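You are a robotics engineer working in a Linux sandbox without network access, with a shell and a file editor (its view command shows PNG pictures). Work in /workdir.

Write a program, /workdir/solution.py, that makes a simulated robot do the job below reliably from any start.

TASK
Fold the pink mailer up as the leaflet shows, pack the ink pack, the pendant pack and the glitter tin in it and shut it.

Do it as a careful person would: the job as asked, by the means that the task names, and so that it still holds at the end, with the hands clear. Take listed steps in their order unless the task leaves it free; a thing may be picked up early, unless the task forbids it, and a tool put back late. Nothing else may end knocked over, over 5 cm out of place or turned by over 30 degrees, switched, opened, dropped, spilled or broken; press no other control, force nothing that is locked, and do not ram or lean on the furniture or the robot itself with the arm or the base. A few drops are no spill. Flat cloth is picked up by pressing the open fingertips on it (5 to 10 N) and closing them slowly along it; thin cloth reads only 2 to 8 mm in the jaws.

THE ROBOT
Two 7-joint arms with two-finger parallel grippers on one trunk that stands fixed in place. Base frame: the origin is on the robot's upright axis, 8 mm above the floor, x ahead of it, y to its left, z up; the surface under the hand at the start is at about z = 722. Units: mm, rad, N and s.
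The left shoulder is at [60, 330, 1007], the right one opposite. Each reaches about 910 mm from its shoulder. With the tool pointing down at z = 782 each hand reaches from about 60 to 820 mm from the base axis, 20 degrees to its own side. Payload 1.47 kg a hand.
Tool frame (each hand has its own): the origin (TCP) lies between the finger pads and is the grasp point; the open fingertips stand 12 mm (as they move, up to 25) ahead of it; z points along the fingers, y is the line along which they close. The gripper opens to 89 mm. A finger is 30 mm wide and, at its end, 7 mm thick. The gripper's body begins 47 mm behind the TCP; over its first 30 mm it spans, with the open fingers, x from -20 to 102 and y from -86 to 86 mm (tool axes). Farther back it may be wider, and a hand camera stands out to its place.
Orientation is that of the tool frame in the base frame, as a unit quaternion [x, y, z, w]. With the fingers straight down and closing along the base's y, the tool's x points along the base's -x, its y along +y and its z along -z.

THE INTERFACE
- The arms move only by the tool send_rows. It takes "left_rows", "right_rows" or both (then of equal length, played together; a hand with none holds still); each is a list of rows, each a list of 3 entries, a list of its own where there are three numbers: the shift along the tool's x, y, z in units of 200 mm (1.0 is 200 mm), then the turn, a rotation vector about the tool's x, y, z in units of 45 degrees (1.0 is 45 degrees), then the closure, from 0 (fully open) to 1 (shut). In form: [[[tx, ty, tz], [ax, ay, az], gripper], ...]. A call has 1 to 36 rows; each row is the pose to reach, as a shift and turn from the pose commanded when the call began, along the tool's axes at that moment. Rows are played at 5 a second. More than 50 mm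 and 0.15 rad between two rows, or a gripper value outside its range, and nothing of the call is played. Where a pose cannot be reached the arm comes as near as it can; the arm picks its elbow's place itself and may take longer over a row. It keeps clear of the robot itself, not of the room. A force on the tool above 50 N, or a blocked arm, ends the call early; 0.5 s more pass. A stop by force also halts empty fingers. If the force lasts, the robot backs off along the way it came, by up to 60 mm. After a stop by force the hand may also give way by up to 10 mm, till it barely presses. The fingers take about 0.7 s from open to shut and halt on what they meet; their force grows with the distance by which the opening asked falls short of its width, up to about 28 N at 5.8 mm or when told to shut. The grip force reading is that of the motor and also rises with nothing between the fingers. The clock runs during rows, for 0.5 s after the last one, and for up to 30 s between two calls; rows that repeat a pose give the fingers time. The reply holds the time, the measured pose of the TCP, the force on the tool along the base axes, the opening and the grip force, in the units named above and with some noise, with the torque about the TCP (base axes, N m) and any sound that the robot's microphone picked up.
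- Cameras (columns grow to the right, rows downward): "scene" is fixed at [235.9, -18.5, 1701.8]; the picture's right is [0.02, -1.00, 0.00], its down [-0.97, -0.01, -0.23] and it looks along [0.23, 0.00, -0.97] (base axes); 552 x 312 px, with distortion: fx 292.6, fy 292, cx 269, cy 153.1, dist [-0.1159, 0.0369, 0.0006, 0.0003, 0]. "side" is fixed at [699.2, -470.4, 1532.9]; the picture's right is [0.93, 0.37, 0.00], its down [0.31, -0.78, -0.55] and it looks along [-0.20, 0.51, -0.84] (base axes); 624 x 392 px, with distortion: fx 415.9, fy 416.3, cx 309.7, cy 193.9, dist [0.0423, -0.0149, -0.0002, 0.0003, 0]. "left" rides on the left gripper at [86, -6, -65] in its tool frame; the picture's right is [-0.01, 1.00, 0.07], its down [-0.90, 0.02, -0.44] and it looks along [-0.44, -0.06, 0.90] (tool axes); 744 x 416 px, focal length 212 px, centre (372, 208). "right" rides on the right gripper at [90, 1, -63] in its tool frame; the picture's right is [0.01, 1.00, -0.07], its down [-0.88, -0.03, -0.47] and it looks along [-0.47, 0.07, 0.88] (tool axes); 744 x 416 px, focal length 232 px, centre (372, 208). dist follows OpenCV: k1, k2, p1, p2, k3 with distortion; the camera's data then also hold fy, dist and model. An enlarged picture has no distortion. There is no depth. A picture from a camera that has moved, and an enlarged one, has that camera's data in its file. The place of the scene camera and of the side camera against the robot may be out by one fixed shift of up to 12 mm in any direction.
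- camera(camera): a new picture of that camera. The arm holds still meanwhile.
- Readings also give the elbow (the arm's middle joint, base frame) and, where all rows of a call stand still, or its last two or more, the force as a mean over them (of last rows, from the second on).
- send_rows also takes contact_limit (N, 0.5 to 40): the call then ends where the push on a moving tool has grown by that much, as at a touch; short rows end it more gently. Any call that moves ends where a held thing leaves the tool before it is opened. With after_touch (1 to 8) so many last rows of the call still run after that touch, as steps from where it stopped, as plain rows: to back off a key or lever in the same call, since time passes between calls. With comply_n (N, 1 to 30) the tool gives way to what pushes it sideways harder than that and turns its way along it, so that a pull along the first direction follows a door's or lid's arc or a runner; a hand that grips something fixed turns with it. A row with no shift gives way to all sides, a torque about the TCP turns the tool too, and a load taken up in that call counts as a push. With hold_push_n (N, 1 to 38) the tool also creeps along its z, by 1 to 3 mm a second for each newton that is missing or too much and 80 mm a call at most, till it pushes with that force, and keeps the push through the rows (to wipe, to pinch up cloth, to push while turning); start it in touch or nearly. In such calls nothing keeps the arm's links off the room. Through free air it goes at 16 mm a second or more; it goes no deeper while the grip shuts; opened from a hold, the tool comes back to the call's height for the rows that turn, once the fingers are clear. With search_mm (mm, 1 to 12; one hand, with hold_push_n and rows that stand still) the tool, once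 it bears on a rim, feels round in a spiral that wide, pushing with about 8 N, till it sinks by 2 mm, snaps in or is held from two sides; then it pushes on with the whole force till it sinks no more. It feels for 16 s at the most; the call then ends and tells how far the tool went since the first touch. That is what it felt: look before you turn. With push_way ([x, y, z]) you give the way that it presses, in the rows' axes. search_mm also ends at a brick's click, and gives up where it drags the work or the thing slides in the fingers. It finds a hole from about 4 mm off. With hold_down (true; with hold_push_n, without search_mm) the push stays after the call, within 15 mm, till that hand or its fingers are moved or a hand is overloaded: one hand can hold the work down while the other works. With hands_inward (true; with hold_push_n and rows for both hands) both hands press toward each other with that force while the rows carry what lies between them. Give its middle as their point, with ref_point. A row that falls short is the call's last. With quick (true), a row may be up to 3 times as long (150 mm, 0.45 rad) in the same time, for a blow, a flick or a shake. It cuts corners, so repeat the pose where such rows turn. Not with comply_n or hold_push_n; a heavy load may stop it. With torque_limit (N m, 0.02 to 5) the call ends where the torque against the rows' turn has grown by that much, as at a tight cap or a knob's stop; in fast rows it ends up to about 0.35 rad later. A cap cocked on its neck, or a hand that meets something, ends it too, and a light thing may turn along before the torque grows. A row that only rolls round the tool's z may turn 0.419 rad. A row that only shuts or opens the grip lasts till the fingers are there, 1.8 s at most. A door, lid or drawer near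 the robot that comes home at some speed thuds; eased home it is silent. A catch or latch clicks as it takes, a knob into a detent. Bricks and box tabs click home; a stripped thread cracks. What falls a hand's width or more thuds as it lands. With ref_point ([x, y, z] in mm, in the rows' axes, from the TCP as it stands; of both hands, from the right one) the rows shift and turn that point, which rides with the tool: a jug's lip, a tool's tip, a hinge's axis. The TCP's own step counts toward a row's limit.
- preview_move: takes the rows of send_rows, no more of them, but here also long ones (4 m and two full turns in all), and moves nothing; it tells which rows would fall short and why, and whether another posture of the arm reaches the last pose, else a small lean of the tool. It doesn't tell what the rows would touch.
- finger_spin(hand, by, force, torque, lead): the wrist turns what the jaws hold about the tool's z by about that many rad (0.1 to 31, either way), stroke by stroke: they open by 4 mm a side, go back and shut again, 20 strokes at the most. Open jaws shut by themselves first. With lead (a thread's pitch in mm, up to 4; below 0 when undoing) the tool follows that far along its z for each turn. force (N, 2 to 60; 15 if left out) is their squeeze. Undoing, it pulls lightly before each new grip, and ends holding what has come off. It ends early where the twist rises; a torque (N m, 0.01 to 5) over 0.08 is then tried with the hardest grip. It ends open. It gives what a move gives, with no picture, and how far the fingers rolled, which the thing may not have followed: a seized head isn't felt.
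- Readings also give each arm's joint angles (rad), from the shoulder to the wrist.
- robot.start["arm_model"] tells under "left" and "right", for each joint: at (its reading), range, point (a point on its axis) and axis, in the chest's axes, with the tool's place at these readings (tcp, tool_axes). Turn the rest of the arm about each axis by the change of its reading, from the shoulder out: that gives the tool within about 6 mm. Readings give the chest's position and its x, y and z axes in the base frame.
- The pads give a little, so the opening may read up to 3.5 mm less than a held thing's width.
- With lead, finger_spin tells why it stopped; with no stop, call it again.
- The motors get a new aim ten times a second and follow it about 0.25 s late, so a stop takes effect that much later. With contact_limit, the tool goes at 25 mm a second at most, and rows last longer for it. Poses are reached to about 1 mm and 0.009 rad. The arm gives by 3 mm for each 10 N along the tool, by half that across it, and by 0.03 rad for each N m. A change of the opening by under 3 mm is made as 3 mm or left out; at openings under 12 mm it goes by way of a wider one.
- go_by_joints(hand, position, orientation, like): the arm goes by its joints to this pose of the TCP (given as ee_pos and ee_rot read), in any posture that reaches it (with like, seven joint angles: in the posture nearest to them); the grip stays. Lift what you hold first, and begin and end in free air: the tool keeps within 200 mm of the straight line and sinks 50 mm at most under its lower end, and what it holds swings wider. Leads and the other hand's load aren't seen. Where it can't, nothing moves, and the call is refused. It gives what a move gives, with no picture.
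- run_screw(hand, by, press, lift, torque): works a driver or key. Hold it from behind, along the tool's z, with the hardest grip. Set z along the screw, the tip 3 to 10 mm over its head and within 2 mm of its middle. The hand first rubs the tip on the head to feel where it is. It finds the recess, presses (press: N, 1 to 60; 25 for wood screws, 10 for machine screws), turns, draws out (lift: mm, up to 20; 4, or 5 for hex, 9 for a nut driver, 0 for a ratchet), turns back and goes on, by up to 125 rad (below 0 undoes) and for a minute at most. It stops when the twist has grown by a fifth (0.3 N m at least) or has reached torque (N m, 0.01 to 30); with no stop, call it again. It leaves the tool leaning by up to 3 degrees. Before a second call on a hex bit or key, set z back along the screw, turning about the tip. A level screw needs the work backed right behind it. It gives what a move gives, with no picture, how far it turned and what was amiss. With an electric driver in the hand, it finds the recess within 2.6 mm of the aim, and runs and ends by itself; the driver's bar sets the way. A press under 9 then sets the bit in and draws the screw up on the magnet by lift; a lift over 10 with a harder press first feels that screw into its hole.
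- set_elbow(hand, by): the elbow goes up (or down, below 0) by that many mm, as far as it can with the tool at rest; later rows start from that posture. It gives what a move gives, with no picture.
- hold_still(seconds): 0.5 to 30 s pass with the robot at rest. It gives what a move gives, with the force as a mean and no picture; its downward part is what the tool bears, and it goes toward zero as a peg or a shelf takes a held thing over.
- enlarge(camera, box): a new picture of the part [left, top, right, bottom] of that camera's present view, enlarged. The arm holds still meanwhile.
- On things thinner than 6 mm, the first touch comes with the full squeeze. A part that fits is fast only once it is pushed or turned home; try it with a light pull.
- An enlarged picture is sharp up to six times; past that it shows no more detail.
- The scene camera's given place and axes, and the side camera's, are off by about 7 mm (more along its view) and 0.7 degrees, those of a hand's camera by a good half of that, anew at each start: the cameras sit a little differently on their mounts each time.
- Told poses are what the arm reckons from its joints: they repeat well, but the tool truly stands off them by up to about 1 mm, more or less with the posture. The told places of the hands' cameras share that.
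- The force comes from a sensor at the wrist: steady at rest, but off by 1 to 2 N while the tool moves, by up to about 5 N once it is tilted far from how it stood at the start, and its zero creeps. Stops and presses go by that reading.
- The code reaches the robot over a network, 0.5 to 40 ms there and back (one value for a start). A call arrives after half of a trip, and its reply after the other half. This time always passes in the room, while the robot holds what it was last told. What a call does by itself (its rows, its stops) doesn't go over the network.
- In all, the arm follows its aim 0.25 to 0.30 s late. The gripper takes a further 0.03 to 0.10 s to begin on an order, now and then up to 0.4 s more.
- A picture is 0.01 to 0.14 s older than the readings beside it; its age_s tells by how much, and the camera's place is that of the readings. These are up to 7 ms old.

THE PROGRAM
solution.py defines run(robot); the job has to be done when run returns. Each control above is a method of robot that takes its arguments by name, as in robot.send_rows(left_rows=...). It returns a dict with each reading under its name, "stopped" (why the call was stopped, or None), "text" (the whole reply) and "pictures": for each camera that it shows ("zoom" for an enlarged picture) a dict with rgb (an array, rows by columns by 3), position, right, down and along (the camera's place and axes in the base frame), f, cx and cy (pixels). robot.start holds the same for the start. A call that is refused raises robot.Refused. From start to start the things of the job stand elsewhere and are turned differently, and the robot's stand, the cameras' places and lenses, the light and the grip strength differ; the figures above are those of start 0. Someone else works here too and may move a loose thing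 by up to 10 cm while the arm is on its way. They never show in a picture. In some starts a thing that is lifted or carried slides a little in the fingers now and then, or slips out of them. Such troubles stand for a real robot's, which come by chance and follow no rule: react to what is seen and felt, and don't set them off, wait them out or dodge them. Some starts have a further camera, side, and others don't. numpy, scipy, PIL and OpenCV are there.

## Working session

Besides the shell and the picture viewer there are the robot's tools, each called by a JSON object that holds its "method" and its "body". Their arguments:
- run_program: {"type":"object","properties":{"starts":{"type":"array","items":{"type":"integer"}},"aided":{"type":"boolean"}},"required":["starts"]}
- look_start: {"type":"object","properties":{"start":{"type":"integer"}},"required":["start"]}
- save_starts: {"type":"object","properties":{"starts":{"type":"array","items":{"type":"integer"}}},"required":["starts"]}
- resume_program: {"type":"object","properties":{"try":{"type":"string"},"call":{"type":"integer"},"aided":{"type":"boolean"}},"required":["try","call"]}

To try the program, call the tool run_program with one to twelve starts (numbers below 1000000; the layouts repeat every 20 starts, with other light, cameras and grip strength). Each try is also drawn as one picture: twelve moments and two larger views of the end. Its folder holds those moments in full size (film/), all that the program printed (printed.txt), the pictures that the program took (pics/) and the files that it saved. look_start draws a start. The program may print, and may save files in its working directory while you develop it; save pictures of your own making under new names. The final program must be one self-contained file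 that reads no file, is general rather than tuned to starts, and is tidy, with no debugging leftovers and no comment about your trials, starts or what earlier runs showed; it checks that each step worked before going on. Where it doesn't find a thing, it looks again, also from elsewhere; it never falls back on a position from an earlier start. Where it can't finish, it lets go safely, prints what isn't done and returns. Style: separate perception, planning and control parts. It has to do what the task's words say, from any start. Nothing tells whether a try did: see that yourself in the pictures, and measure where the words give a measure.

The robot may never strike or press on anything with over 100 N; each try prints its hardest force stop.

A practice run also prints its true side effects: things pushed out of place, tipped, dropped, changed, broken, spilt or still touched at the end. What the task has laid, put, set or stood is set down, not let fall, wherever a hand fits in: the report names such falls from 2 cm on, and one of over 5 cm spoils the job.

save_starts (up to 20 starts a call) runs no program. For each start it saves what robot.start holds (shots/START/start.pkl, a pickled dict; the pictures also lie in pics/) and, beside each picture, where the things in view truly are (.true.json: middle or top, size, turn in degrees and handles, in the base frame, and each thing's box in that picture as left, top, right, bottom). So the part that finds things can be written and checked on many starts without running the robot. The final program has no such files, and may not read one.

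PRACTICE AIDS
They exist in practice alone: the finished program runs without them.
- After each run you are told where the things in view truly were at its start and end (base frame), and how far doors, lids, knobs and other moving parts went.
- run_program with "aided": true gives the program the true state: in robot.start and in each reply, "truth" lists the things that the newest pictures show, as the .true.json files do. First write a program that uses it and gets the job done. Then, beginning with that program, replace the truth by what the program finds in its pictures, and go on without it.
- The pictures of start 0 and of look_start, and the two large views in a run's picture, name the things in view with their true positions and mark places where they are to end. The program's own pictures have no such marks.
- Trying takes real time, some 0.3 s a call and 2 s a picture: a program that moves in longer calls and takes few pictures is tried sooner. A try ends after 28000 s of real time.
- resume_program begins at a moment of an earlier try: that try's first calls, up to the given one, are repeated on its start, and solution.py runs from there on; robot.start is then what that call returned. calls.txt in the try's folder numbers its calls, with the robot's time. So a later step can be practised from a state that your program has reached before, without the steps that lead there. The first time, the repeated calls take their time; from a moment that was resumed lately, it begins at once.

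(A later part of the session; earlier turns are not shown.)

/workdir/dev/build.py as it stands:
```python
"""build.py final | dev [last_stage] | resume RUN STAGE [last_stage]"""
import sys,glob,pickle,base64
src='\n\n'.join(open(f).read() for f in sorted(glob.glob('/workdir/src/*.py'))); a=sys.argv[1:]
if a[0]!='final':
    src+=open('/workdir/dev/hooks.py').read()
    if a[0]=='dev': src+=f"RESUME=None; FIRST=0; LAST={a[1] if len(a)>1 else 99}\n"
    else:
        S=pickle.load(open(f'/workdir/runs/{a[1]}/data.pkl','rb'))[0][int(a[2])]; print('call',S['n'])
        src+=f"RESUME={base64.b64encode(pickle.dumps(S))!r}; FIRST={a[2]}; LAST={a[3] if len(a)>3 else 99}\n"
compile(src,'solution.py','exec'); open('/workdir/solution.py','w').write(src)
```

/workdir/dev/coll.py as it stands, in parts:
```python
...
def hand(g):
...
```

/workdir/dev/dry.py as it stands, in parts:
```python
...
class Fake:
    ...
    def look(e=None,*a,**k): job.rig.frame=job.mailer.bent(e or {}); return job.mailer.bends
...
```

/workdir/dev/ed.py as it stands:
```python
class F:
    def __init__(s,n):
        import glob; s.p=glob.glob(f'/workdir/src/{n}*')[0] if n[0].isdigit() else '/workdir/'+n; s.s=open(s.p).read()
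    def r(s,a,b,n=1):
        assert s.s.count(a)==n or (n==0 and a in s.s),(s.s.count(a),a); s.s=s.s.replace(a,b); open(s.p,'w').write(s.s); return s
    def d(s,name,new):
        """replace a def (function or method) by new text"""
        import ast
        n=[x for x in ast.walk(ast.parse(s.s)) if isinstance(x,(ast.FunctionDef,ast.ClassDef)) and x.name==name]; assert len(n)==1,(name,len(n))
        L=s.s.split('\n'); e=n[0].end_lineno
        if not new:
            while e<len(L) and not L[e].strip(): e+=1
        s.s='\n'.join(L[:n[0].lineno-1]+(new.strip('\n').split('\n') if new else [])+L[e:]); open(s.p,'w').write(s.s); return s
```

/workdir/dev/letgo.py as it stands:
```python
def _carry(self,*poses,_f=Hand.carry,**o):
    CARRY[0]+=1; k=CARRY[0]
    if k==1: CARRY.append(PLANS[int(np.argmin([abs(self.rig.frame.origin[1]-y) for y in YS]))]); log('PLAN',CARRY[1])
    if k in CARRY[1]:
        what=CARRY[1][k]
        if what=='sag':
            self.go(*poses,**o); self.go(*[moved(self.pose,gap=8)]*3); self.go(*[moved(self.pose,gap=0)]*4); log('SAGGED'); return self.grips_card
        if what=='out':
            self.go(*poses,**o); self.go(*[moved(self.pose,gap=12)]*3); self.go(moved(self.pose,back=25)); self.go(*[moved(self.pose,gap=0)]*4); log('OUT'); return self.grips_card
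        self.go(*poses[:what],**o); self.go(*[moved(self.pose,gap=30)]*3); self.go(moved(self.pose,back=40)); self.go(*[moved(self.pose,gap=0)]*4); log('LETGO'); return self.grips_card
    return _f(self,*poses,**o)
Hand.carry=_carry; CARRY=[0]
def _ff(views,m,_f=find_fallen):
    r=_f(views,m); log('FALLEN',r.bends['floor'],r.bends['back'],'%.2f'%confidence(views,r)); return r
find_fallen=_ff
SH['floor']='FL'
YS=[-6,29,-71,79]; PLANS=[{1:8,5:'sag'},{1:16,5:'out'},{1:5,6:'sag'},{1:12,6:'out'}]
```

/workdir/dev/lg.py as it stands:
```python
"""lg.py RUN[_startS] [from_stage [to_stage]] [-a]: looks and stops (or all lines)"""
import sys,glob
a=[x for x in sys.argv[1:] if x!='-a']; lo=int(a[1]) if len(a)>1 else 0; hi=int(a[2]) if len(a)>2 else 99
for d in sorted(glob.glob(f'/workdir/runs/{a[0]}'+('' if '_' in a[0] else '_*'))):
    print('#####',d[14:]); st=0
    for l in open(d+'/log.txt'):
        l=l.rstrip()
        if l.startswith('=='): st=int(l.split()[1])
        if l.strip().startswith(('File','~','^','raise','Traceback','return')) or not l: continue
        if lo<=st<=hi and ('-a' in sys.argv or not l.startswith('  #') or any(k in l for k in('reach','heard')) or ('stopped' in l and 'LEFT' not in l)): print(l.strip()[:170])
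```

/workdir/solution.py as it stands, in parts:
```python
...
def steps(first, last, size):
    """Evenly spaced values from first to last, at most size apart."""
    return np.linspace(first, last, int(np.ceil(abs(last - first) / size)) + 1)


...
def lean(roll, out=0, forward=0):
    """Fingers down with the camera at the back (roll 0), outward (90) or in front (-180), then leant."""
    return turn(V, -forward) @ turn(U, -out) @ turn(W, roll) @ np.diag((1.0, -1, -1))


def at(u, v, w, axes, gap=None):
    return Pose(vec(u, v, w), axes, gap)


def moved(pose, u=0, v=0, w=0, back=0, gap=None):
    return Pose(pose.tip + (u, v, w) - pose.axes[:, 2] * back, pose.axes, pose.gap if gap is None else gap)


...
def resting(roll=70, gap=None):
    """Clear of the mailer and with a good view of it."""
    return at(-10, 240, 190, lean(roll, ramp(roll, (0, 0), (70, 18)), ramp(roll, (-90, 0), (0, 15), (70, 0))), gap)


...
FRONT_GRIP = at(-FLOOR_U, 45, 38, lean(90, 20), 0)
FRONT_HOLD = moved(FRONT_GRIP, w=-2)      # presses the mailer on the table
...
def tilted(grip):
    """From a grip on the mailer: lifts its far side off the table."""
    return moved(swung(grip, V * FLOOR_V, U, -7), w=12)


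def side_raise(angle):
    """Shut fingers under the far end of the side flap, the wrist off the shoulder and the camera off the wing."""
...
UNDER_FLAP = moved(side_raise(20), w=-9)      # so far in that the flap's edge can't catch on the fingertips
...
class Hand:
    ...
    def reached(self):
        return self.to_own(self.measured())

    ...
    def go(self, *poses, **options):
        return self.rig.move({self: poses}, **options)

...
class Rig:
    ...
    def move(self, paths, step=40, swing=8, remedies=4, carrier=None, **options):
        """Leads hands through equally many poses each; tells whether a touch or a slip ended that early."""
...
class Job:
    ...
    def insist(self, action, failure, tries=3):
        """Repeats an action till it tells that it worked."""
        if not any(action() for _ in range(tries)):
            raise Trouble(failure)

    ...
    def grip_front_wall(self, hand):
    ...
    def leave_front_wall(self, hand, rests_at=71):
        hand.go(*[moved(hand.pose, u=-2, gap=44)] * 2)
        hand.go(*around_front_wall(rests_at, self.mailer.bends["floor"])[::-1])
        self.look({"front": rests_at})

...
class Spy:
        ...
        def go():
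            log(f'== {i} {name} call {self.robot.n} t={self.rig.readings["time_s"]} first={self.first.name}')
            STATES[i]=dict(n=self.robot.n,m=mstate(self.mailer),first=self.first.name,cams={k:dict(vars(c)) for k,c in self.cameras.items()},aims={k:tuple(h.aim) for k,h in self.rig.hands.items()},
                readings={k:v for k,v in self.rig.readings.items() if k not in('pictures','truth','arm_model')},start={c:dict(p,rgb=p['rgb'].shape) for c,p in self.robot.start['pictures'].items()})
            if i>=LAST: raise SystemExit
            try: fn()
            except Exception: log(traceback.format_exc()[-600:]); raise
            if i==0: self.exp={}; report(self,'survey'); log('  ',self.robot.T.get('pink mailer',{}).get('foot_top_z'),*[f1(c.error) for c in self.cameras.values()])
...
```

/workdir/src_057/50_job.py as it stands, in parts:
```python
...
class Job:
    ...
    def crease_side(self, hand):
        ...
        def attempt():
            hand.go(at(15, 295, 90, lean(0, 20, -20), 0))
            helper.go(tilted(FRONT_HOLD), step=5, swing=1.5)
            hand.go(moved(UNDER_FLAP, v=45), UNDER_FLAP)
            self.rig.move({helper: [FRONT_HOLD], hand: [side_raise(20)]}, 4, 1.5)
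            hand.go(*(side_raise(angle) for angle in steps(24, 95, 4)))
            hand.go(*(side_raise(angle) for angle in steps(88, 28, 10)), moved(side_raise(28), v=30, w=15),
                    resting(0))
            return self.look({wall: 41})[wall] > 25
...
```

{"method": "run_program", "body": {"starts": [301,303,305,318], "aided": true}}

```text
start 301: the program ran to its end; ended at 605 s after 447 calls; force stops 0; side effects: none; picture: runs/061_start301/film.png
truly, at the start (base frame, mm): pink mailer middle [401.0, -6.0, 729.0], turned -96.0 degrees; ink pack middle [584.0, -274.0, 737.0], turned 99.0 degrees; pink mailer inside top [405.0, -6.0, 731.0], turned -96.0 degrees; pendant pack middle [732.0, 191.0, 736.0], turned 12.0 degrees; glitter tin middle [573.0, 238.0, 736.0], turned -98.0 degrees; pink mailer right back ear middle [489.0, -159.0, 729.0], turned to 0.0 degrees (shut 90.0, open 0.0); pink mailer right lid wing middle [597.0, -156.0, 729.0], turned to 0.0 degrees (shut 90.0, open 0.0); pink mailer right outer wall middle [385.0, -153.0, 729.0], turned to 0.0 degrees (shut 90.0, open 0.0); pink mailer right wall top middle [381.0, -190.0, 729.0], turned to 0.0 degrees (shut 90.0, open 0.0); pink mailer back wall middle [506.0, -17.0, 729.0], turned to -0.0 degrees (shut 90.0, open 0.0); pink mailer lid middle [609.0, -28.0, 729.0], turned to -0.0 degrees (shut 90.0, open 0.0); pink mailer right inner wall middle [377.0, -226.0, 729.0], turned to 0.0 degrees (shut 90.0, open 0.0); pink mailer left inner wall middle [424.0, 214.0, 729.0], turned to 0.0 degrees (shut 90.0, open 0.0); pink mailer left wall top middle [420.0, 178.0, 729.0], turned to 0.0 degrees (shut 90.0, open 0.0); pink mailer left outer wall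 middle [417.0, 141.0, 729.0], turned to 0.0 degrees (shut 90.0, open 0.0); pink mailer tuck flap middle [709.0, -39.0, 729.0], turned to -0.0 degrees (shut 90.0, open 0.0)
truly, at the end (base frame, mm): pink mailer middle [445.0, -16.0, 729.0], turned -94.0 degrees; ink pack middle [436.0, -54.0, 740.0], turned 176.0 degrees; pink mailer inside top [449.0, -16.0, 731.0], turned -94.0 degrees; pendant pack middle [478.0, 14.0, 739.0], turned -4.0 degrees; glitter tin middle [418.0, 22.0, 739.0], turned -56.0 degrees; pink mailer left wall top middle [454.0, 94.0, 797.0], turned to 91.5 degrees (shut 90.0, open 0.0); pink mailer right wall top middle [437.0, -126.0, 797.0], turned to 90.6 degrees (shut 90.0, open 0.0); pink mailer left outer wall middle [454.0, 97.0, 764.0], turned to 89.6 degrees (shut 90.0, open 0.0); pink mailer left front ear middle [414.0, 97.0, 763.0], turned to 89.6 degrees (shut 90.0, open 0.0); pink mailer right outer wall middle [437.0, -129.0, 764.0], turned to 89.6 degrees (shut 90.0, open 0.0); pink mailer left inner wall middle [454.0, 90.0, 764.0], turned to 87.9 degrees (shut 90.0, open 0.0); pink mailer right front ear middle [398.0, -123.0, 763.0], turned to 89.6 degrees (shut 90.0, open 0.0); pink mailer left lid wing middle [452.0, 82.0, 770.0], turned to 98.1 degrees (shut 90.0, open 0.0); pink mailer right inner wall middle [437.0, -122.0, 764.0], turned to 88.8 degrees (shut 90.0, open 0.0); pink mailer right lid wing middle [437.0, -114.0, 770.0], turned to 98.5 degrees (shut 90.0, open 0.0); pink mailer left back ear middle [492.0, 91.0, 762.0], turned to 89.6 degrees (shut 90.0, open 0.0)
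truly, parts that move: pink mailer right back ear turns from 90 (shut) to 0 (open) degrees: 0 at the start, -10 to 163.5 on the way, 89.6 at the end; pink mailer right lid wing turns from 90 (shut) to 0 (open) degrees: 0 at the start, 0 to 165.6 on the way, 98.5 at the end; pink mailer right outer wall turns from 90 (shut) to 0 (open) degrees: 0 at the start, 0 to 90.4 on the way, 89.6 at the end; pink mailer right wall top turns from 90 (shut) to 0 (open) degrees: 0 at the start, 0 to 92.8 on the way, 90.6 at the end; pink mailer back wall turns from 90 (shut) to 0 (open) degrees: -0 at the start, -0 to 142.6 on the way, 91.1 at the end; pink mailer lid turns from 90 (shut) to 0 (open) degrees: -0 at the start, -1.3 to 90.8 on the way, 90.8 at the end; pink mailer right inner wall turns from 90 (shut) to 0 (open) degrees: 0 at the start, 0 to 108.1 on the way, 88.8 at the end; pink mailer left inner wall turns from 90 (shut) to 0 (open) degrees: 0 at the start, -0.2 to 108.6 on the way, 87.9 at the end
The mailer is folded, packed and shut.

start 303: the program ran to its end; ended at 626 s after 454 calls; force stops 1, the hardest at 50 N; side effects: none; picture: runs/061_start303/film.png
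truly, at the start (base frame, mm): pink mailer middle [425.0, 29.0, 731.0], turned -85.0 degrees; ink pack middle [694.0, -254.0, 738.0], turned 84.0 degrees; pink mailer inside top [429.0, 29.0, 733.0], turned -85.0 degrees; pendant pack middle [714.0, 266.0, 738.0], turned 150.0 degrees; glitter tin middle [537.0, 246.0, 738.0], turned -78.0 degrees; pink mailer right outer wall middle [438.0, -118.0, 731.0], turned to 0.0 degrees (shut 90.0, open 0.0); pink mailer right wall top middle [442.0, -155.0, 731.0], turned to 0.0 degrees (shut 90.0, open 0.0); pink mailer right inner wall middle [445.0, -192.0, 731.0], turned to 0.0 degrees (shut 90.0, open 0.0); pink mailer right back ear middle [542.0, -103.0, 731.0], turned to 0.0 degrees (shut 90.0, open 0.0); pink mailer right front ear middle [334.0, -123.0, 731.0], turned to -0.0 degrees (shut 90.0, open 0.0); pink mailer left wall top middle [407.0, 213.0, 731.0], turned to 0.0 degrees (shut 90.0, open 0.0); pink mailer left inner wall middle [404.0, 250.0, 731.0], turned to 0.0 degrees (shut 90.0, open 0.0); pink mailer left outer wall middle [411.0, 176.0, 731.0], turned to 0.0 degrees (shut 90.0, open 0.0); pink mailer back wall middle [530.0, 39.0, 731.0], turned to -0.0 degrees (shut 90.0, open 0.0); pink mailer left back ear middle [515.0, 181.0, 731.0], turned to 0.0 degrees (shut 90.0, open 0.0); pink mailer left front ear middle [307.0, 161.0, 731.0], turned to -0.0 degrees (shut 90.0, open 0.0)
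truly, at the end (base frame, mm): pink mailer middle [468.0, 37.0, 731.0], turned -85.0 degrees; ink pack middle [464.0, 0.0, 741.0], turned -175.0 degrees; pink mailer inside top [472.0, 37.0, 733.0], turned -85.0 degrees; pendant pack middle [492.0, 75.0, 741.0], turned -176.0 degrees; glitter tin middle [436.0, 71.0, 741.0], turned -13.0 degrees; pink mailer right wall top middle [478.0, -73.0, 799.0], turned to 90.2 degrees (shut 90.0, open 0.0); pink mailer left wall top middle [459.0, 147.0, 799.0], turned to 88.9 degrees (shut 90.0, open 0.0); pink mailer right outer wall middle [478.0, -76.0, 765.0], turned to 89.6 degrees (shut 90.0, open 0.0); pink mailer right front ear middle [438.0, -76.0, 764.0], turned to 89.6 degrees (shut 90.0, open 0.0); pink mailer right inner wall middle [477.0, -69.0, 766.0], turned to 89.2 degrees (shut 90.0, open 0.0); pink mailer right lid wing middle [476.0, -61.0, 771.0], turned to 97.4 degrees (shut 90.0, open 0.0); pink mailer left outer wall middle [458.0, 150.0, 765.0], turned to 89.6 degrees (shut 90.0, open 0.0); pink mailer left front ear middle [419.0, 143.0, 764.0], turned to 89.6 degrees (shut 90.0, open 0.0); pink mailer left lid wing middle [459.0, 136.0, 771.0], turned to 96.3 degrees (shut 90.0, open 0.0); pink mailer left inner wall middle [459.0, 143.0, 766.0], turned to 90.4 degrees (shut 90.0, open 0.0); pink mailer right back ear middle [516.0, -70.0, 763.0], turned to 89.6 degrees (shut 90.0, open 0.0)
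truly, parts that move: pink mailer right outer wall turns from 90 (shut) to 0 (open) degrees: 0 at the start, -0.1 to 90.4 on the way, 89.6 at the end; pink mailer right wall top turns from 90 (shut) to 0 (open) degrees: 0 at the start, -0.2 to 90.9 on the way, 90.2 at the end; pink mailer right inner wall turns from 90 (shut) to 0 (open) degrees: 0 at the start, 0 to 110 on the way, 89.2 at the end; pink mailer right back ear turns from 90 (shut) to 0 (open) degrees: 0 at the start, -10.2 to 166 on the way, 89.6 at the end; pink mailer right front ear turns from 90 (shut) to 0 (open) degrees: -0 at the start, -13.4 to 170.5 on the way, 89.6 at the end; pink mailer left wall top turns from 90 (shut) to 0 (open) degrees: 0 at the start, 0 to 91.7 on the way, 88.9 at the end; pink mailer left inner wall turns from 90 (shut) to 0 (open) degrees: 0 at the start, 0 to 108.7 on the way, 90.4 at the end; pink mailer left outer wall turns from 90 (shut) to 0 (open) degrees: 0 at the start, 0 to 90.4 on the way, 89.6 at the end
The mailer is folded, packed and shut.

start 305: the program ran to its end; ended at 615 s after 448 calls; force stops 0; side effects: none; picture: runs/061_start305/film.png
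truly, at the start (base frame, mm): pink mailer middle [405.0, -71.0, 737.0], turned -91.0 degrees; ink pack middle [552.0, -334.0, 744.0], turned -53.0 degrees; pink mailer inside top [409.0, -71.0, 738.0], turned -91.0 degrees; pendant pack middle [633.0, 235.0, 744.0], turned 128.0 degrees; glitter tin middle [505.0, 194.0, 744.0], turned -177.0 degrees; pink mailer right back ear middle [508.0, -214.0, 737.0], turned to 0.0 degrees (shut 90.0, open 0.0); pink mailer right wall top middle [403.0, -255.0, 737.0], turned to 0.0 degrees (shut 90.0, open 0.0); pink mailer right inner wall middle [403.0, -292.0, 737.0], turned to 0.0 degrees (shut 90.0, open 0.0); pink mailer right outer wall middle [403.0, -218.0, 737.0], turned to 0.0 degrees (shut 90.0, open 0.0); pink mailer right lid wing middle [615.0, -200.0, 737.0], turned to 0.0 degrees (shut 90.0, open 0.0); pink mailer right front ear middle [299.0, -212.0, 737.0], turned to -0.0 degrees (shut 90.0, open 0.0); pink mailer back wall middle [510.0, -72.0, 737.0], turned to -0.0 degrees (shut 90.0, open 0.0); pink mailer left wall top middle [406.0, 114.0, 737.0], turned to 0.0 degrees (shut 90.0, open 0.0); pink mailer left inner wall middle [407.0, 151.0, 737.0], turned to 0.0 degrees (shut 90.0, open 0.0); pink mailer left outer wall middle [406.0, 77.0, 737.0], turned to 0.0 degrees (shut 90.0, open 0.0); pink mailer left back ear middle [510.0, 71.0, 737.0], turned to 0.0 degrees (shut 90.0, open 0.0)
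truly, at the end (base frame, mm): pink mailer middle [449.0, -72.0, 737.0], turned -87.0 degrees; ink pack middle [441.0, -108.0, 747.0], turned -177.0 degrees; pink mailer inside top [453.0, -72.0, 738.0], turned -87.0 degrees; pendant pack middle [478.0, -35.0, 747.0], turned -177.0 degrees; glitter tin middle [418.0, -36.0, 747.0], turned -144.0 degrees; pink mailer right wall top middle [456.0, -182.0, 805.0], turned to 92.6 degrees (shut 90.0, open 0.0); pink mailer left wall top middle [443.0, 38.0, 805.0], turned to 88.0 degrees (shut 90.0, open 0.0); pink mailer right outer wall middle [456.0, -185.0, 771.0], turned to 89.6 degrees (shut 90.0, open 0.0); pink mailer right front ear middle [416.0, -184.0, 770.0], turned to 89.6 degrees (shut 90.0, open 0.0); pink mailer right inner wall middle [455.0, -178.0, 771.0], turned to 86.8 degrees (shut 90.0, open 0.0); pink mailer right lid wing middle [454.0, -169.0, 777.0], turned to 99.9 degrees (shut 90.0, open 0.0); pink mailer left front ear middle [404.0, 36.0, 770.0], turned to 89.6 degrees (shut 90.0, open 0.0); pink mailer left outer wall middle [443.0, 41.0, 771.0], turned to 89.6 degrees (shut 90.0, open 0.0); pink mailer right back ear middle [494.0, -180.0, 769.0], turned to 89.6 degrees (shut 90.0, open 0.0); pink mailer left inner wall middle [443.0, 34.0, 772.0], turned to 91.4 degrees (shut 90.0, open 0.0); pink mailer left lid wing middle [443.0, 27.0, 777.0], turned to 96.7 degrees (shut 90.0, open 0.0)
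truly, parts that move: pink mailer right back ear turns from 90 (shut) to 0 (open) degrees: 0 at the start, -10 to 164.8 on the way, 89.6 at the end; pink mailer right wall top turns from 90 (shut) to 0 (open) degrees: 0 at the start, -0.2 to 93.5 on the way, 92.6 at the end; pink mailer right inner wall turns from 90 (shut) to 0 (open) degrees: 0 at the start, 0 to 109.1 on the way, 86.8 at the end; pink mailer right outer wall turns from 90 (shut) to 0 (open) degrees: 0 at the start, 0 to 90.4 on the way, 89.6 at the end; pink mailer right lid wing turns from 90 (shut) to 0 (open) degrees: 0 at the start, -10.4 to 171.7 on the way, 99.9 at the end; pink mailer right front ear turns from 90 (shut) to 0 (open) degrees: -0 at the start, -11.8 to 168.7 on the way, 89.6 at the end; pink mailer back wall turns from 90 (shut) to 0 (open) degrees: -0 at the start, -0 to 142.6 on the way, 91.1 at the end; pink mailer left wall top turns from 90 (shut) to 0 (open) degrees: 0 at the start, -0.4 to 89.5 on the way, 88 at the end
The mailer is folded, packed and shut.

start 318: the program ran to its end; ended at 628 s after 469 calls; force stops 0; side effects: none; picture: runs/061_start318/film.png
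truly, at the start (base frame, mm): pink mailer middle [420.0, 79.0, 729.0], turned -125.0 degrees; ink pack middle [449.0, -224.0, 736.0], turned 21.0 degrees; pink mailer inside top [424.0, 76.0, 730.0], turned -125.0 degrees; pendant pack middle [739.0, 175.0, 735.0], turned -66.0 degrees; glitter tin middle [655.0, 209.0, 736.0], turned 89.0 degrees; pink mailer left wall top middle [525.0, 231.0, 729.0], turned to 0.0 degrees (shut 90.0, open 0.0); pink mailer left outer wall middle [504.0, 200.0, 729.0], turned to 0.0 degrees (shut 90.0, open 0.0); pink mailer left front ear middle [415.0, 255.0, 729.0], turned to -0.0 degrees (shut 90.0, open 0.0); pink mailer left inner wall middle [546.0, 261.0, 729.0], turned to 0.0 degrees (shut 90.0, open 0.0); pink mailer right back ear middle [425.0, -98.0, 729.0], turned to 0.0 degrees (shut 90.0, open 0.0); pink mailer right lid wing middle [522.0, -146.0, 729.0], turned to 0.0 degrees (shut 90.0, open 0.0); pink mailer left back ear middle [587.0, 137.0, 729.0], turned to 0.0 degrees (shut 90.0, open 0.0); pink mailer right wall top middle [316.0, -74.0, 729.0], turned to 0.0 degrees (shut 90.0, open 0.0); pink mailer right outer wall middle [337.0, -43.0, 729.0], turned to 0.0 degrees (shut 90.0, open 0.0); pink mailer right inner wall middle [295.0, -104.0, 729.0], turned to 0.0 degrees (shut 90.0, open 0.0); pink mailer front wall middle [334.0, 138.0, 729.0], turned to 0.0 degrees (shut 90.0, open 0.0)
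truly, at the end (base frame, mm): pink mailer middle [451.0, 65.0, 729.0], turned -93.0 degrees; ink pack middle [444.0, 28.0, 739.0], turned -3.0 degrees; pink mailer inside top [455.0, 65.0, 730.0], turned -93.0 degrees; pendant pack middle [482.0, 96.0, 738.0], turned -3.0 degrees; glitter tin middle [425.0, 100.0, 739.0], turned 146.0 degrees; pink mailer left wall top middle [456.0, 175.0, 797.0], turned to 91.0 degrees (shut 90.0, open 0.0); pink mailer right wall top middle [445.0, -45.0, 797.0], turned to 88.4 degrees (shut 90.0, open 0.0); pink mailer left outer wall middle [457.0, 178.0, 763.0], turned to 89.6 degrees (shut 90.0, open 0.0); pink mailer right front ear middle [406.0, -43.0, 762.0], turned to 89.6 degrees (shut 90.0, open 0.0); pink mailer right outer wall middle [445.0, -49.0, 763.0], turned to 89.6 degrees (shut 90.0, open 0.0); pink mailer left front ear middle [417.0, 177.0, 762.0], turned to 89.6 degrees (shut 90.0, open 0.0); pink mailer left inner wall middle [456.0, 171.0, 763.0], turned to 88.4 degrees (shut 90.0, open 0.0); pink mailer left lid wing middle [455.0, 164.0, 769.0], turned to 96.9 degrees (shut 90.0, open 0.0); pink mailer right inner wall middle [446.0, -41.0, 764.0], turned to 91.0 degrees (shut 90.0, open 0.0); pink mailer right lid wing middle [445.0, -34.0, 769.0], turned to 97.4 degrees (shut 90.0, open 0.0); pink mailer left back ear middle [495.0, 173.0, 761.0], turned to 89.6 degrees (shut 90.0, open 0.0)
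truly, parts that move: pink mailer left wall top turns from 90 (shut) to 0 (open) degrees: 0 at the start, -0.4 to 97.9 on the way, 91 at the end; pink mailer left outer wall turns from 90 (shut) to 0 (open) degrees: 0 at the start, 0 to 90.4 on the way, 89.6 at the end; pink mailer left front ear turns from 90 (shut) to 0 (open) degrees: -0 at the start, -5.9 to 170 on the way, 89.6 at the end; pink mailer left inner wall turns from 90 (shut) to 0 (open) degrees: 0 at the start, 0 to 107.9 on the way, 88.4 at the end; pink mailer right back ear turns from 90 (shut) to 0 (open) degrees: 0 at the start, -11.3 to 165.2 on the way, 89.6 at the end; pink mailer right lid wing turns from 90 (shut) to 0 (open) degrees: 0 at the start, 0 to 164.3 on the way, 97.4 at the end; pink mailer left back ear turns from 90 (shut) to 0 (open) degrees: 0 at the start, -11.3 to 166 on the way, 89.6 at the end; pink mailer right wall top turns from 90 (shut) to 0 (open) degrees: 0 at the start, -0.2 to 89.8 on the way, 88.4 at the end
The mailer is folded, packed and shut.
```

```bash
cd /workdir; python3 dev/build.py final; rm -rf src_061; cp -r src src_061; grep -n -B7 -A6 "stopped in.*force\|over 50\|50 N" runs/061_start303/log.txt | cut -c1-190 | head -40; for s in 301 305 318; do echo "## $s"; grep -A8 "SAGGED\|^OUT" runs/061_start$s/log.txt | cut -c1-150; done; echo 303; grep -A6 "^OUT" runs/061_start303/log.txt | cut -c1-150
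```

```text
134-  #172 crease_side l -71,51,57 F 0,0,0 gap 2.9  
135-  #173 crease_side l -71,51,57 F -0,0,0 gap 12.0  
136-  #174 crease_side l -71,62,78 F 0,0,0 gap 12.0  
137-  #175 crease_side l -71,62,79 F 0,-0,0 gap 3.2  
138-OUT
139-  #176 crease_side r 10,289,11 F -0,0,1  
140-  #177 crease_side r 10,247,11 e 0.6,3.4,0.1 F 1,4,-0 oF -1,4,0  
141:  #178 crease_side l -69,53,50 e 2.4,7.8,13.9 F -1,2,0 gap 3.2 stopped in row 12 (left hand): the force on the tool passed its limit at 50 N (the readings are from after the stop); th st
142:  #178 crease_side r 13,250,21 e 2.8,7.1,0.9 F 1,2,0 stopped in row 12 (left hand): the force on the tool passed its limit at 50 N (the readings are from after the stop); th stops so far
143:  #179 crease_side l -68,50,47 e 3.1,5.2,10.8 F -6,20,30 gap 3.2 oF 3,10,2  stops so far: 1, the hardest at 50 N
144:  #179 crease_side r 13,250,21 e 2.9,6.6,1.1 F 3,10,2 oF -6,20,30  stops so far: 1, the hardest at 50 N
145:  #180 crease_side r -21,106,113 F 0,0,0 oF -2,5,20  stops so far: 1, the hardest at 50 N
146:  #181 crease_side r -10,240,190 F -0,0,0 oF -1,5,18  stops so far: 1, the hardest at 50 N
147-#184 LOOK crease_side c0.82 429,33,728 7.5 err -0.1,0.3 0.5 BW=57/56 ROW=3 RIW=0/6
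148:  #185 crease_side r 15,295,90 F -0,0,0 oF -2,4,18  stops so far: 1, the hardest at 50 N
149:  #186 crease_side l -71,49,56 F -0,0,0 gap 2.9  stops so far: 1, the hardest at 50 N
150:  #187 crease_side r 10,288,11 F -0,-0,0  stops so far: 1, the hardest at 50 N
151:  #188 crease_side r 10,244,11 F -0,1,0  stops so far: 1, the hardest at 50 N
152:  #189 crease_side l -70,44,44 e 1.6,-0.6,8.2 F -4,7,20 gap 3.2  stops so far: 1, the hardest at 50 N
153:  #189 crease_side r 10,243,20 F -0,1,0 oF -4,7,20  stops so far: 1, the hardest at 50 N
154:  #190 crease_side r -21,106,113 F -0,1,1 oF -3,6,17  stops so far: 1, the hardest at 50 N
155:  #191 crease_side r -11,240,189 F -0,0,-0 oF -2,3,16  stops so far: 1, the hardest at 50 N
156-#194 LOOK crease_side c0.81 430,33,728 7.8 err -0.9,0.5 -0.2 BW=58/57 ROW=45/38 RIW=1/9
157:  #195 raise_side_walls r -60,170,140 F 0,0,0 oF -2,3,14  stops so far: 1, the hardest at 50 N
158:  #196 leave_front_wall l -75,45,36 F 0,0,0 gap 44.1  stops so far: 1, the hardest at 50 N
159:  #197 leave_front_wall l -88,70,108 F 0,0,-0 gap 44.1  stops so far: 1, the hardest at 50 N
160-#200 LOOK leave_front_wall c0.82 431,34,728 7.7 err 0.1,1.2 -0.3 FW=68/68 BW=58 RIW=1/9
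161:  #201 raise_side_walls l -9,240,192 e 1.0,0.3,1.6 F 0,0,-0 gap 44.1  stops so far: 1, the hardest at 50 N
162:  #202 grip_front_wall r -91,44,38 F -0,-0,0 gap 44.5  stops so far: 1, the hardest at 50 N
163:  #203 grip_front_wall r -71,45,38 e 0.3,0.3,2.5 F -1,0,4 gap 2.9  stops so far: 1, the hardest at 50 N
164-#206 LOOK grip_front_wall c0.86 431,34,728 7.5 err -0.4,1.7 0.5 FW=91/90 BW=57/57 ROW=44/38 RIW=2/9
165:  #207 crease_side l 15,295,90 F 0,0,0 oF -1,1,6  stops so far: 1, the hardest at 50 N
166:  #208 crease_side r -71,50,57 F -0,-0,0 gap 2.9  stops so far: 1, the hardest at 50 N
167:  #209 crease_side l 10,287,11 F 0,0,0  stops so far: 1, the hardest at 50 N
168:  #210 crease_side l 9,243,11 F 0,-0,-0  stops so far: 1, the hardest at 50 N
169:  #211 crease_side r -71,45,38 e 0.9,0.2,2.2 F -1,1,5 gap 3.2  stops so far: 1, the hardest at 50 N
170:  #211 crease_side l 10,244,19 F 0,2,-0 oF -1,1,5  stops so far: 1, the hardest at 50 N
171:  #212 crease_side l -20,106,114 F 1,2,0 oF -1,1,5  stops so far: 1, the hardest at 50 N
172:  #213 crease_side l -11,240,190 F 0,0,-0 oF -1,1,6  stops so far: 1, the hardest at 50 N
173-#216 LOOK crease_side c0.87 432,33,728 7.6 err -0.2,1.1 -0.4 BW=59/58 LOW=44/41 ROW=44/38 RIW=3/9
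## 301
SAGGED
  #176 crease_side l 11,288,10 F 0,-0,0  
  #177 crease_side l 10,245,11 e 0.5,1.8,-0.2 F 0,3,0  
  #178 crease_side r -69,46,45 e 2.6,0.6,9.4 F -2,8,22 gap 3.2  
  #178 crease_side l 9,243,20 F 0,0,0 oF -2,8,22  
  #179 crease_side l -20,107,115 F 0,-0,0 oF -2,6,22  
  #180 crease_side l -10,240,189 F -0,-0,0 oF -2,6,21  
#183 LOOK crease_side c0.82 410,-11,727 -6.0 err -0.2,-0.9 -0.0 BW=58/57 LOW=0
  #184 crease_side l 15,295,89 F 0,0,-0 oF -2,6,22  
## 305
SAGGED
  #197 crease_side l 10,288,11 F -1,0,1  
  #198 crease_side l 9,245,11 F -1,4,0  
  #199 crease_side r -69,45,45 e 2.8,-0.1,8.9 F -5,8,27 gap 3.1  
  #199 crease_side l 9,243,20 F -1,0,0 oF -5,8,27  
  #200 crease_side l -21,106,113 F -1,-0,0 oF -5,6,27  
  #201 crease_side l -10,241,190 F -0,0,0 oF -5,5,25  
#204 LOOK crease_side c0.90 414,-69,735 -1.1 err 0.1,0.3 -0.1 BW=60/58 LOW=0
  #205 crease_side l 15,295,90 F -1,0,0 oF -4,5,25  
## 318
OUT
  #208 crease_side r 11,289,11 F 0,0,1  
  #209 crease_side r 11,246,10 e 1.2,2.7,-1.1 F 1,5,0 oF -1,5,1  
  #210 crease_side l -70,49,42 e 1.5,3.8,6.1 F -7,12,20 gap 3.2 oF 3,10,2  
  #210 crease_side r 12,248,20 e 2.7,4.7,-0.3 F 3,10,2 oF -7,12,20  
  #211 crease_side r -20,105,113 F -0,0,0 oF -1,3,14  
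  #212 crease_side r -10,240,190 F -0,-0,0 oF -1,1,11  
#215 LOOK crease_side c0.81 421,75,727 -13.5 err -0.3,-1.5 0.5 BW=58/56 LOW=46/40 ROW=6
  #216 crease_side r 15,295,90 F 0,0,0 oF -1,1,12  
303
OUT
  #176 crease_side r 10,289,11 F -0,0,1  
  #177 crease_side r 10,247,11 e 0.6,3.4,0.1 F 1,4,-0 oF -1,4,0  
  #178 crease_side l -69,53,50 e 2.4,7.8,13.9 F -1,2,0 gap 3.2 stopped in row 12 (left hand): the force on the tool passed its limit at 50 N (the read
  #178 crease_side r 13,250,21 e 2.8,7.1,0.9 F 1,2,0 stopped in row 12 (left hand): the force on the tool passed its limit at 50 N (the readings are f
  #179 crease_side l -68,50,47 e 3.1,5.2,10.8 F -6,20,30 gap 3.2 oF 3,10,2  stops so far: 1, the hardest at 50 N
  #179 crease_side r 13,250,21 e 2.9,6.6,1.1 F 3,10,2 oF -6,20,30  stops so far: 1, the hardest at 50 N
```

```bash
cd /workdir; cat > /tmp/e.py <<'EOF'
exec(open('/workdir/dev/ed.py').read())
F('50').d('crease_side','''
    def crease_side(self, hand):
        helper, wall = hand.other, f"{hand.name} outer"

        def attempt():
            hand.go(at(15, 295, 90, lean(0, 20, -20), 0))
            helper.go(tilted(FRONT_HOLD), step=5, swing=1.5)
            hand.go(moved(UNDER_FLAP, v=45), UNDER_FLAP)
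            self.rig.move({helper: [FRONT_HOLD], hand: [side_raise(20)]}, 4, 1.5, contact_limit=16)
            if helper.reached.tip[2] > FRONT_GRIP.tip[2] + 5:      # the mailer has sagged in the jaws
                hand.go(moved(hand.pose, v=45, w=20), resting(0))
                self.leave_front_wall(helper)
                self.grip_front_wall(helper)
                return False
            hand.go(*(side_raise(angle) for angle in steps(24, 95, 4)))
            hand.go(*(side_raise(angle) for angle in steps(88, 28, 10)), moved(side_raise(28), v=30, w=15),
                    resting(0))
            return self.look({wall: 41})[wall] > 25
        self.insist(attempt, "a side wall does not take a crease", 4)
''')
EOF
python3 /tmp/e.py; (cd dev; python3 dry.py c 3 | head -1); sed -i "s/^YS=.*/YS=[0]; PLANS=[{1:'out',3:'sag'}]/" dev/letgo.py; python3 dev/build.py resume 061_start303 5 8; sed -i 's/helper.go(tilted(FRONT_HOLD)/helper.carry(tilted(FRONT_HOLD)/' solution.py; cat dev/letgo.py >> solution.py
```

```text
250 calls 504.79999999999995 s left
call 170
```

{"method": "resume_program", "body": {"try": "061_start303", "call": 170, "aided": true}}

```text
start 303: the program ran to its end; ended at 396 s after 117 calls; force stops 0; side effects: none; picture: runs/062_start303/film.png
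truly, at the start (base frame, mm): pink mailer middle [425.0, 29.0, 731.0], turned -85.0 degrees; ink pack middle [694.0, -254.0, 738.0], turned 84.0 degrees; pink mailer inside top [429.0, 29.0, 733.0], turned -85.0 degrees; pendant pack middle [714.0, 266.0, 738.0], turned 150.0 degrees; glitter tin middle [537.0, 246.0, 738.0], turned -78.0 degrees; pink mailer right outer wall middle [438.0, -118.0, 731.0], turned to 0.0 degrees (shut 90.0, open 0.0); pink mailer right wall top middle [442.0, -155.0, 731.0], turned to 0.0 degrees (shut 90.0, open 0.0); pink mailer right inner wall middle [445.0, -192.0, 731.0], turned to 0.0 degrees (shut 90.0, open 0.0); pink mailer right back ear middle [542.0, -103.0, 731.0], turned to 0.0 degrees (shut 90.0, open 0.0); pink mailer right front ear middle [334.0, -123.0, 731.0], turned to -0.0 degrees (shut 90.0, open 0.0); pink mailer left wall top middle [407.0, 213.0, 731.0], turned to 0.0 degrees (shut 90.0, open 0.0); pink mailer left inner wall middle [404.0, 250.0, 731.0], turned to 0.0 degrees (shut 90.0, open 0.0); pink mailer left outer wall middle [411.0, 176.0, 731.0], turned to 0.0 degrees (shut 90.0, open 0.0); pink mailer back wall middle [530.0, 39.0, 731.0], turned to -0.0 degrees (shut 90.0, open 0.0); pink mailer left back ear middle [515.0, 181.0, 731.0], turned to 0.0 degrees (shut 90.0, open 0.0); pink mailer left front ear middle [307.0, 161.0, 731.0], turned to -0.0 degrees (shut 90.0, open 0.0)
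truly, at the end (base frame, mm): pink mailer middle [439.0, 42.0, 731.0], turned -83.0 degrees; ink pack middle [694.0, -254.0, 738.0], turned 84.0 degrees; pink mailer inside top [443.0, 43.0, 733.0], turned -83.0 degrees; pendant pack middle [714.0, 266.0, 738.0], turned 150.0 degrees; glitter tin middle [537.0, 246.0, 738.0], turned -78.0 degrees; pink mailer right lid wing middle [529.0, -74.0, 871.0], turned to 0.2 degrees (shut 90.0, open 0.0); pink mailer left lid wing middle [495.0, 179.0, 871.0], turned to 1.1 degrees (shut 90.0, open 0.0); pink mailer right wall top middle [453.0, -67.0, 799.0], turned to 90.1 degrees (shut 90.0, open 0.0); pink mailer left wall top middle [424.0, 152.0, 799.0], turned to 89.8 degrees (shut 90.0, open 0.0); pink mailer right outer wall middle [453.0, -70.0, 765.0], turned to 89.6 degrees (shut 90.0, open 0.0); pink mailer left outer wall middle [424.0, 155.0, 765.0], turned to 89.6 degrees (shut 90.0, open 0.0); pink mailer right front ear middle [414.0, -72.0, 764.0], turned to 89.6 degrees (shut 90.0, open 0.0); pink mailer right inner wall middle [452.0, -63.0, 766.0], turned to 89.3 degrees (shut 90.0, open 0.0); pink mailer left front ear middle [385.0, 147.0, 764.0], turned to 89.6 degrees (shut 90.0, open 0.0); pink mailer left inner wall middle [425.0, 148.0, 766.0], turned to 89.6 degrees (shut 90.0, open 0.0); pink mailer right back ear middle [492.0, -62.0, 764.0], turned to 89.6 degrees (shut 90.0, open 0.0)
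truly, parts that move: pink mailer right outer wall turns from 90 (shut) to 0 (open) degrees: 0 at the start, -0.1 to 90.4 on the way, 89.6 at the end; pink mailer right wall top turns from 90 (shut) to 0 (open) degrees: 0 at the start, -0.5 to 92.3 on the way, 90.1 at the end; pink mailer right inner wall turns from 90 (shut) to 0 (open) degrees: 0 at the start, -0.2 to 109.5 on the way, 89.3 at the end; pink mailer right back ear turns from 90 (shut) to 0 (open) degrees: 0 at the start, -10.2 to 166 on the way, 89.6 at the end; pink mailer right front ear turns from 90 (shut) to 0 (open) degrees: -0 at the start, -13.4 to 170.5 on the way, 89.6 at the end; pink mailer left wall top turns from 90 (shut) to 0 (open) degrees: 0 at the start, -0.4 to 90.9 on the way, 89.8 at the end; pink mailer left inner wall turns from 90 (shut) to 0 (open) degrees: 0 at the start, -0.3 to 105.7 on the way, 89.6 at the end; pink mailer left outer wall turns from 90 (shut) to 0 (open) degrees: 0 at the start, 0 to 90.3 on the way, 89.6 at the end
```

```bash
cd /workdir; python3 dev/lg.py 062_start303 5 5 -a | cut -c1-130; python3 dev/lg.py 062_start303 6 8 | cut -c1-130
```

```text
##### 062_start303
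== 5 raising the side walls call 170 t=221.9 first=left
#171 crease_side r 15,295,90 F -0,0,-0 oF -0,0,5
PLAN {1: 'out', 3: 'sag'}
#172 crease_side l -71,51,57 F 0,-0,0 gap 2.9
#173 crease_side l -71,49,57 F -0,0,-0 gap 12.0
#174 crease_side l -71,63,79 e -0.5,1.7,0.1 F 0,0,0 gap 12.0
#175 crease_side l -71,62,79 F 0,-0,0 gap 3.2
OUT
#176 crease_side r 11,247,11 e 1.5,3.9,-0.2 F 1,5,0 oF -1,5,1
#177 crease_side l -71,60,61 e 0.7,15.2,24.6 F -1,1,0 gap 3.2 TOUCH
#177 crease_side r 12,250,15 e 2.6,6.8,-4.7 F 0,1,-0 TOUCH
#178 crease_side r -10,241,190 F -0,0,-0
#179 leave_front_wall l -72,59,61 F 0,0,0 gap 44.1
#180 leave_front_wall l -89,71,107 F 0,0,-0 gap 44.1
#183 LOOK leave_front_wall c0.82 428,40,728 7.5 err -0.2,0.3 0.5 FW=69/68 BW=57/57
#184 grip_front_wall l -90,45,38 F 0,0,-0 gap 44.1
#185 grip_front_wall l -71,45,39 e 0.6,-0.2,3.1 F -3,1,9 gap 3.2
#188 LOOK grip_front_wall c0.82 428,41,728 7.9 err -0.8,0.1 -0.1 FW=90/90 BW=58/57
#189 crease_side r 15,294,90 F -0,-0,-0 oF -2,1,8
#190 crease_side l -71,51,56 F 0,-0,0 gap 2.9
#191 crease_side r 9,243,11 F 0,1,0
#192 crease_side l -71,44,39 e 0.7,-0.5,3.0 F -0,2,7 gap 2.9
#192 crease_side r 9,244,20 F -0,0,-1 oF -0,2,7
#193 crease_side r -19,107,114 F -0,2,0 oF -1,2,5
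#194 crease_side r -10,240,190 F -0,0,0 oF -1,1,5
#197 LOOK crease_side c0.86 429,42,728 8.1 err -0.3,0.7 0.1 BW=58/57 ROW=41/41
#198 raise_side_walls r -60,170,141 F -0,0,0 oF -1,1,6
#199 leave_front_wall l -74,44,36 F -0,0,-0 gap 44.1
#200 leave_front_wall l -88,71,108 F 0,-0,0 gap 44.1
#203 LOOK leave_front_wall c0.83 429,43,728 7.9 err -0.8,1.4 -0.1 FW=69/68 BW=58
#204 raise_side_walls l -10,239,190 F 0,0,-0 gap 44.1
#205 grip_front_wall r -91,44,38 F -0,0,0 gap 44.1
#206 grip_front_wall r -71,44,39 e 0.7,-0.5,3.4 F -2,1,8 gap 2.9
#209 LOOK grip_front_wall c0.86 430,43,728 7.5 err -1.0,1.9 0.5 FW=90/90 BW=57/57
#210 crease_side l 15,295,90 F 0,0,0 oF -1,1,7
#211 crease_side r -71,50,56 F -0,-0,0 gap 2.9
#212 crease_side r -71,50,57 F -0,-0,0 gap 8.0
#213 crease_side r -71,50,57 F -0,-0,0 gap 2.9
SAGGED
#214 crease_side l 10,245,11 F 1,4,-0
#215 crease_side r -69,44,43 e 2.6,-1.3,7.2 F -0,2,11 gap 2.9
#215 crease_side l 9,243,20 F -0,0,-0 oF -0,2,11
#216 crease_side l -10,241,191 F 1,0,-0 oF -1,3,12
#217 leave_front_wall r -73,45,36 F -0,-0,0 gap 44.1
#218 leave_front_wall r -89,70,108 F 0,0,0 gap 44.1
#221 LOOK leave_front_wall c0.87 433,43,728 7.6 err -0.3,0.9 0.6 FW=69/68 BW=57/56
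#222 grip_front_wall r -90,45,38 F -0,0,0 gap 44.1
#223 grip_front_wall r -71,45,39 e 0.4,-0.0,3.1 F -2,1,7 gap 2.9
#226 LOOK grip_front_wall c0.88 433,41,728 7.6 err -0.9,1.2 -0.4 FW=90/90 BW=57/56
#227 crease_side l 16,296,89 F 0,-0,-0 oF -1,1,6
#228 crease_side r -72,50,56 F 0,0,0 gap 2.9
#229 crease_side l 10,244,11 F 0,0,0
#230 crease_side r -71,45,39 e 0.4,-0.3,3.0 F -0,1,4 gap 2.9
#230 crease_side l 10,244,20 F 0,1,-0 oF -0,1,4
#231 crease_side l -20,107,114 F 0,1,0 oF -1,1,7
#232 crease_side l -10,240,190 F 0,0,-0 oF -1,1,6
#235 LOOK crease_side c0.88 434,40,728 7.7 err -0.4,0.9 -0.3 BW=58/57 LOW=43/41
##### 062_start303
== 6 locking the first side wall call 235 t=302.1 first=left
#240 LOOK leave_front_wall c0.88 434,40,728 7.9 err -0.5,1.1 -0.1 FW=69/68 BW=58/57
#246 LOOK lock_first_side c0.88 435,39,728 7.9 err -0.2,0.5 -0.1 FW=88/88 BW=80/79
#253 seat_inner_wall l -23,115,21 e -1.0,4.9,-3.9 F -0,-2,0 gap 14.1 oF -0,-1,7  heard: click, click
#260 LOOK finish_roll c0.75 438,42,728 7.4 err 0.1,1.1 0.4
== 7 locking the second side wall call 264 t=363.1 first=left
#267 LOOK lock_second_side c0.76 439,43,728 7.5 err -0.3,0.6 -0.5 FW=89/88 BW=89/89
#278 seat_inner_wall r -3,110,16 e 0.5,-0.1,11.5 F -0,2,2 gap 10.4 TOUCH heard: click, click
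#282 LOOK finish_roll c0.79 438,44,728 7.4 err -0.4,1.7 -0.6
#287 LOOK lock_second_side c0.78 438,43,728 7.5 err -1.0,1.4 0.5 LOW=91/90 ROW=89/90
== 8 packing the things call 287 t=396.3 first=left
```

```bash
cd /workdir; python3 dev/build.py final; rm -rf src_063; cp -r src src_063; awk 'length>120' solution.py | wc -l; grep -c "truth\|pickle\|LETGO" solution.py; md5sum solution.py
```

```text
0
0
03c2cc63f91901b1b938a4e3d4e56222  solution.py
```

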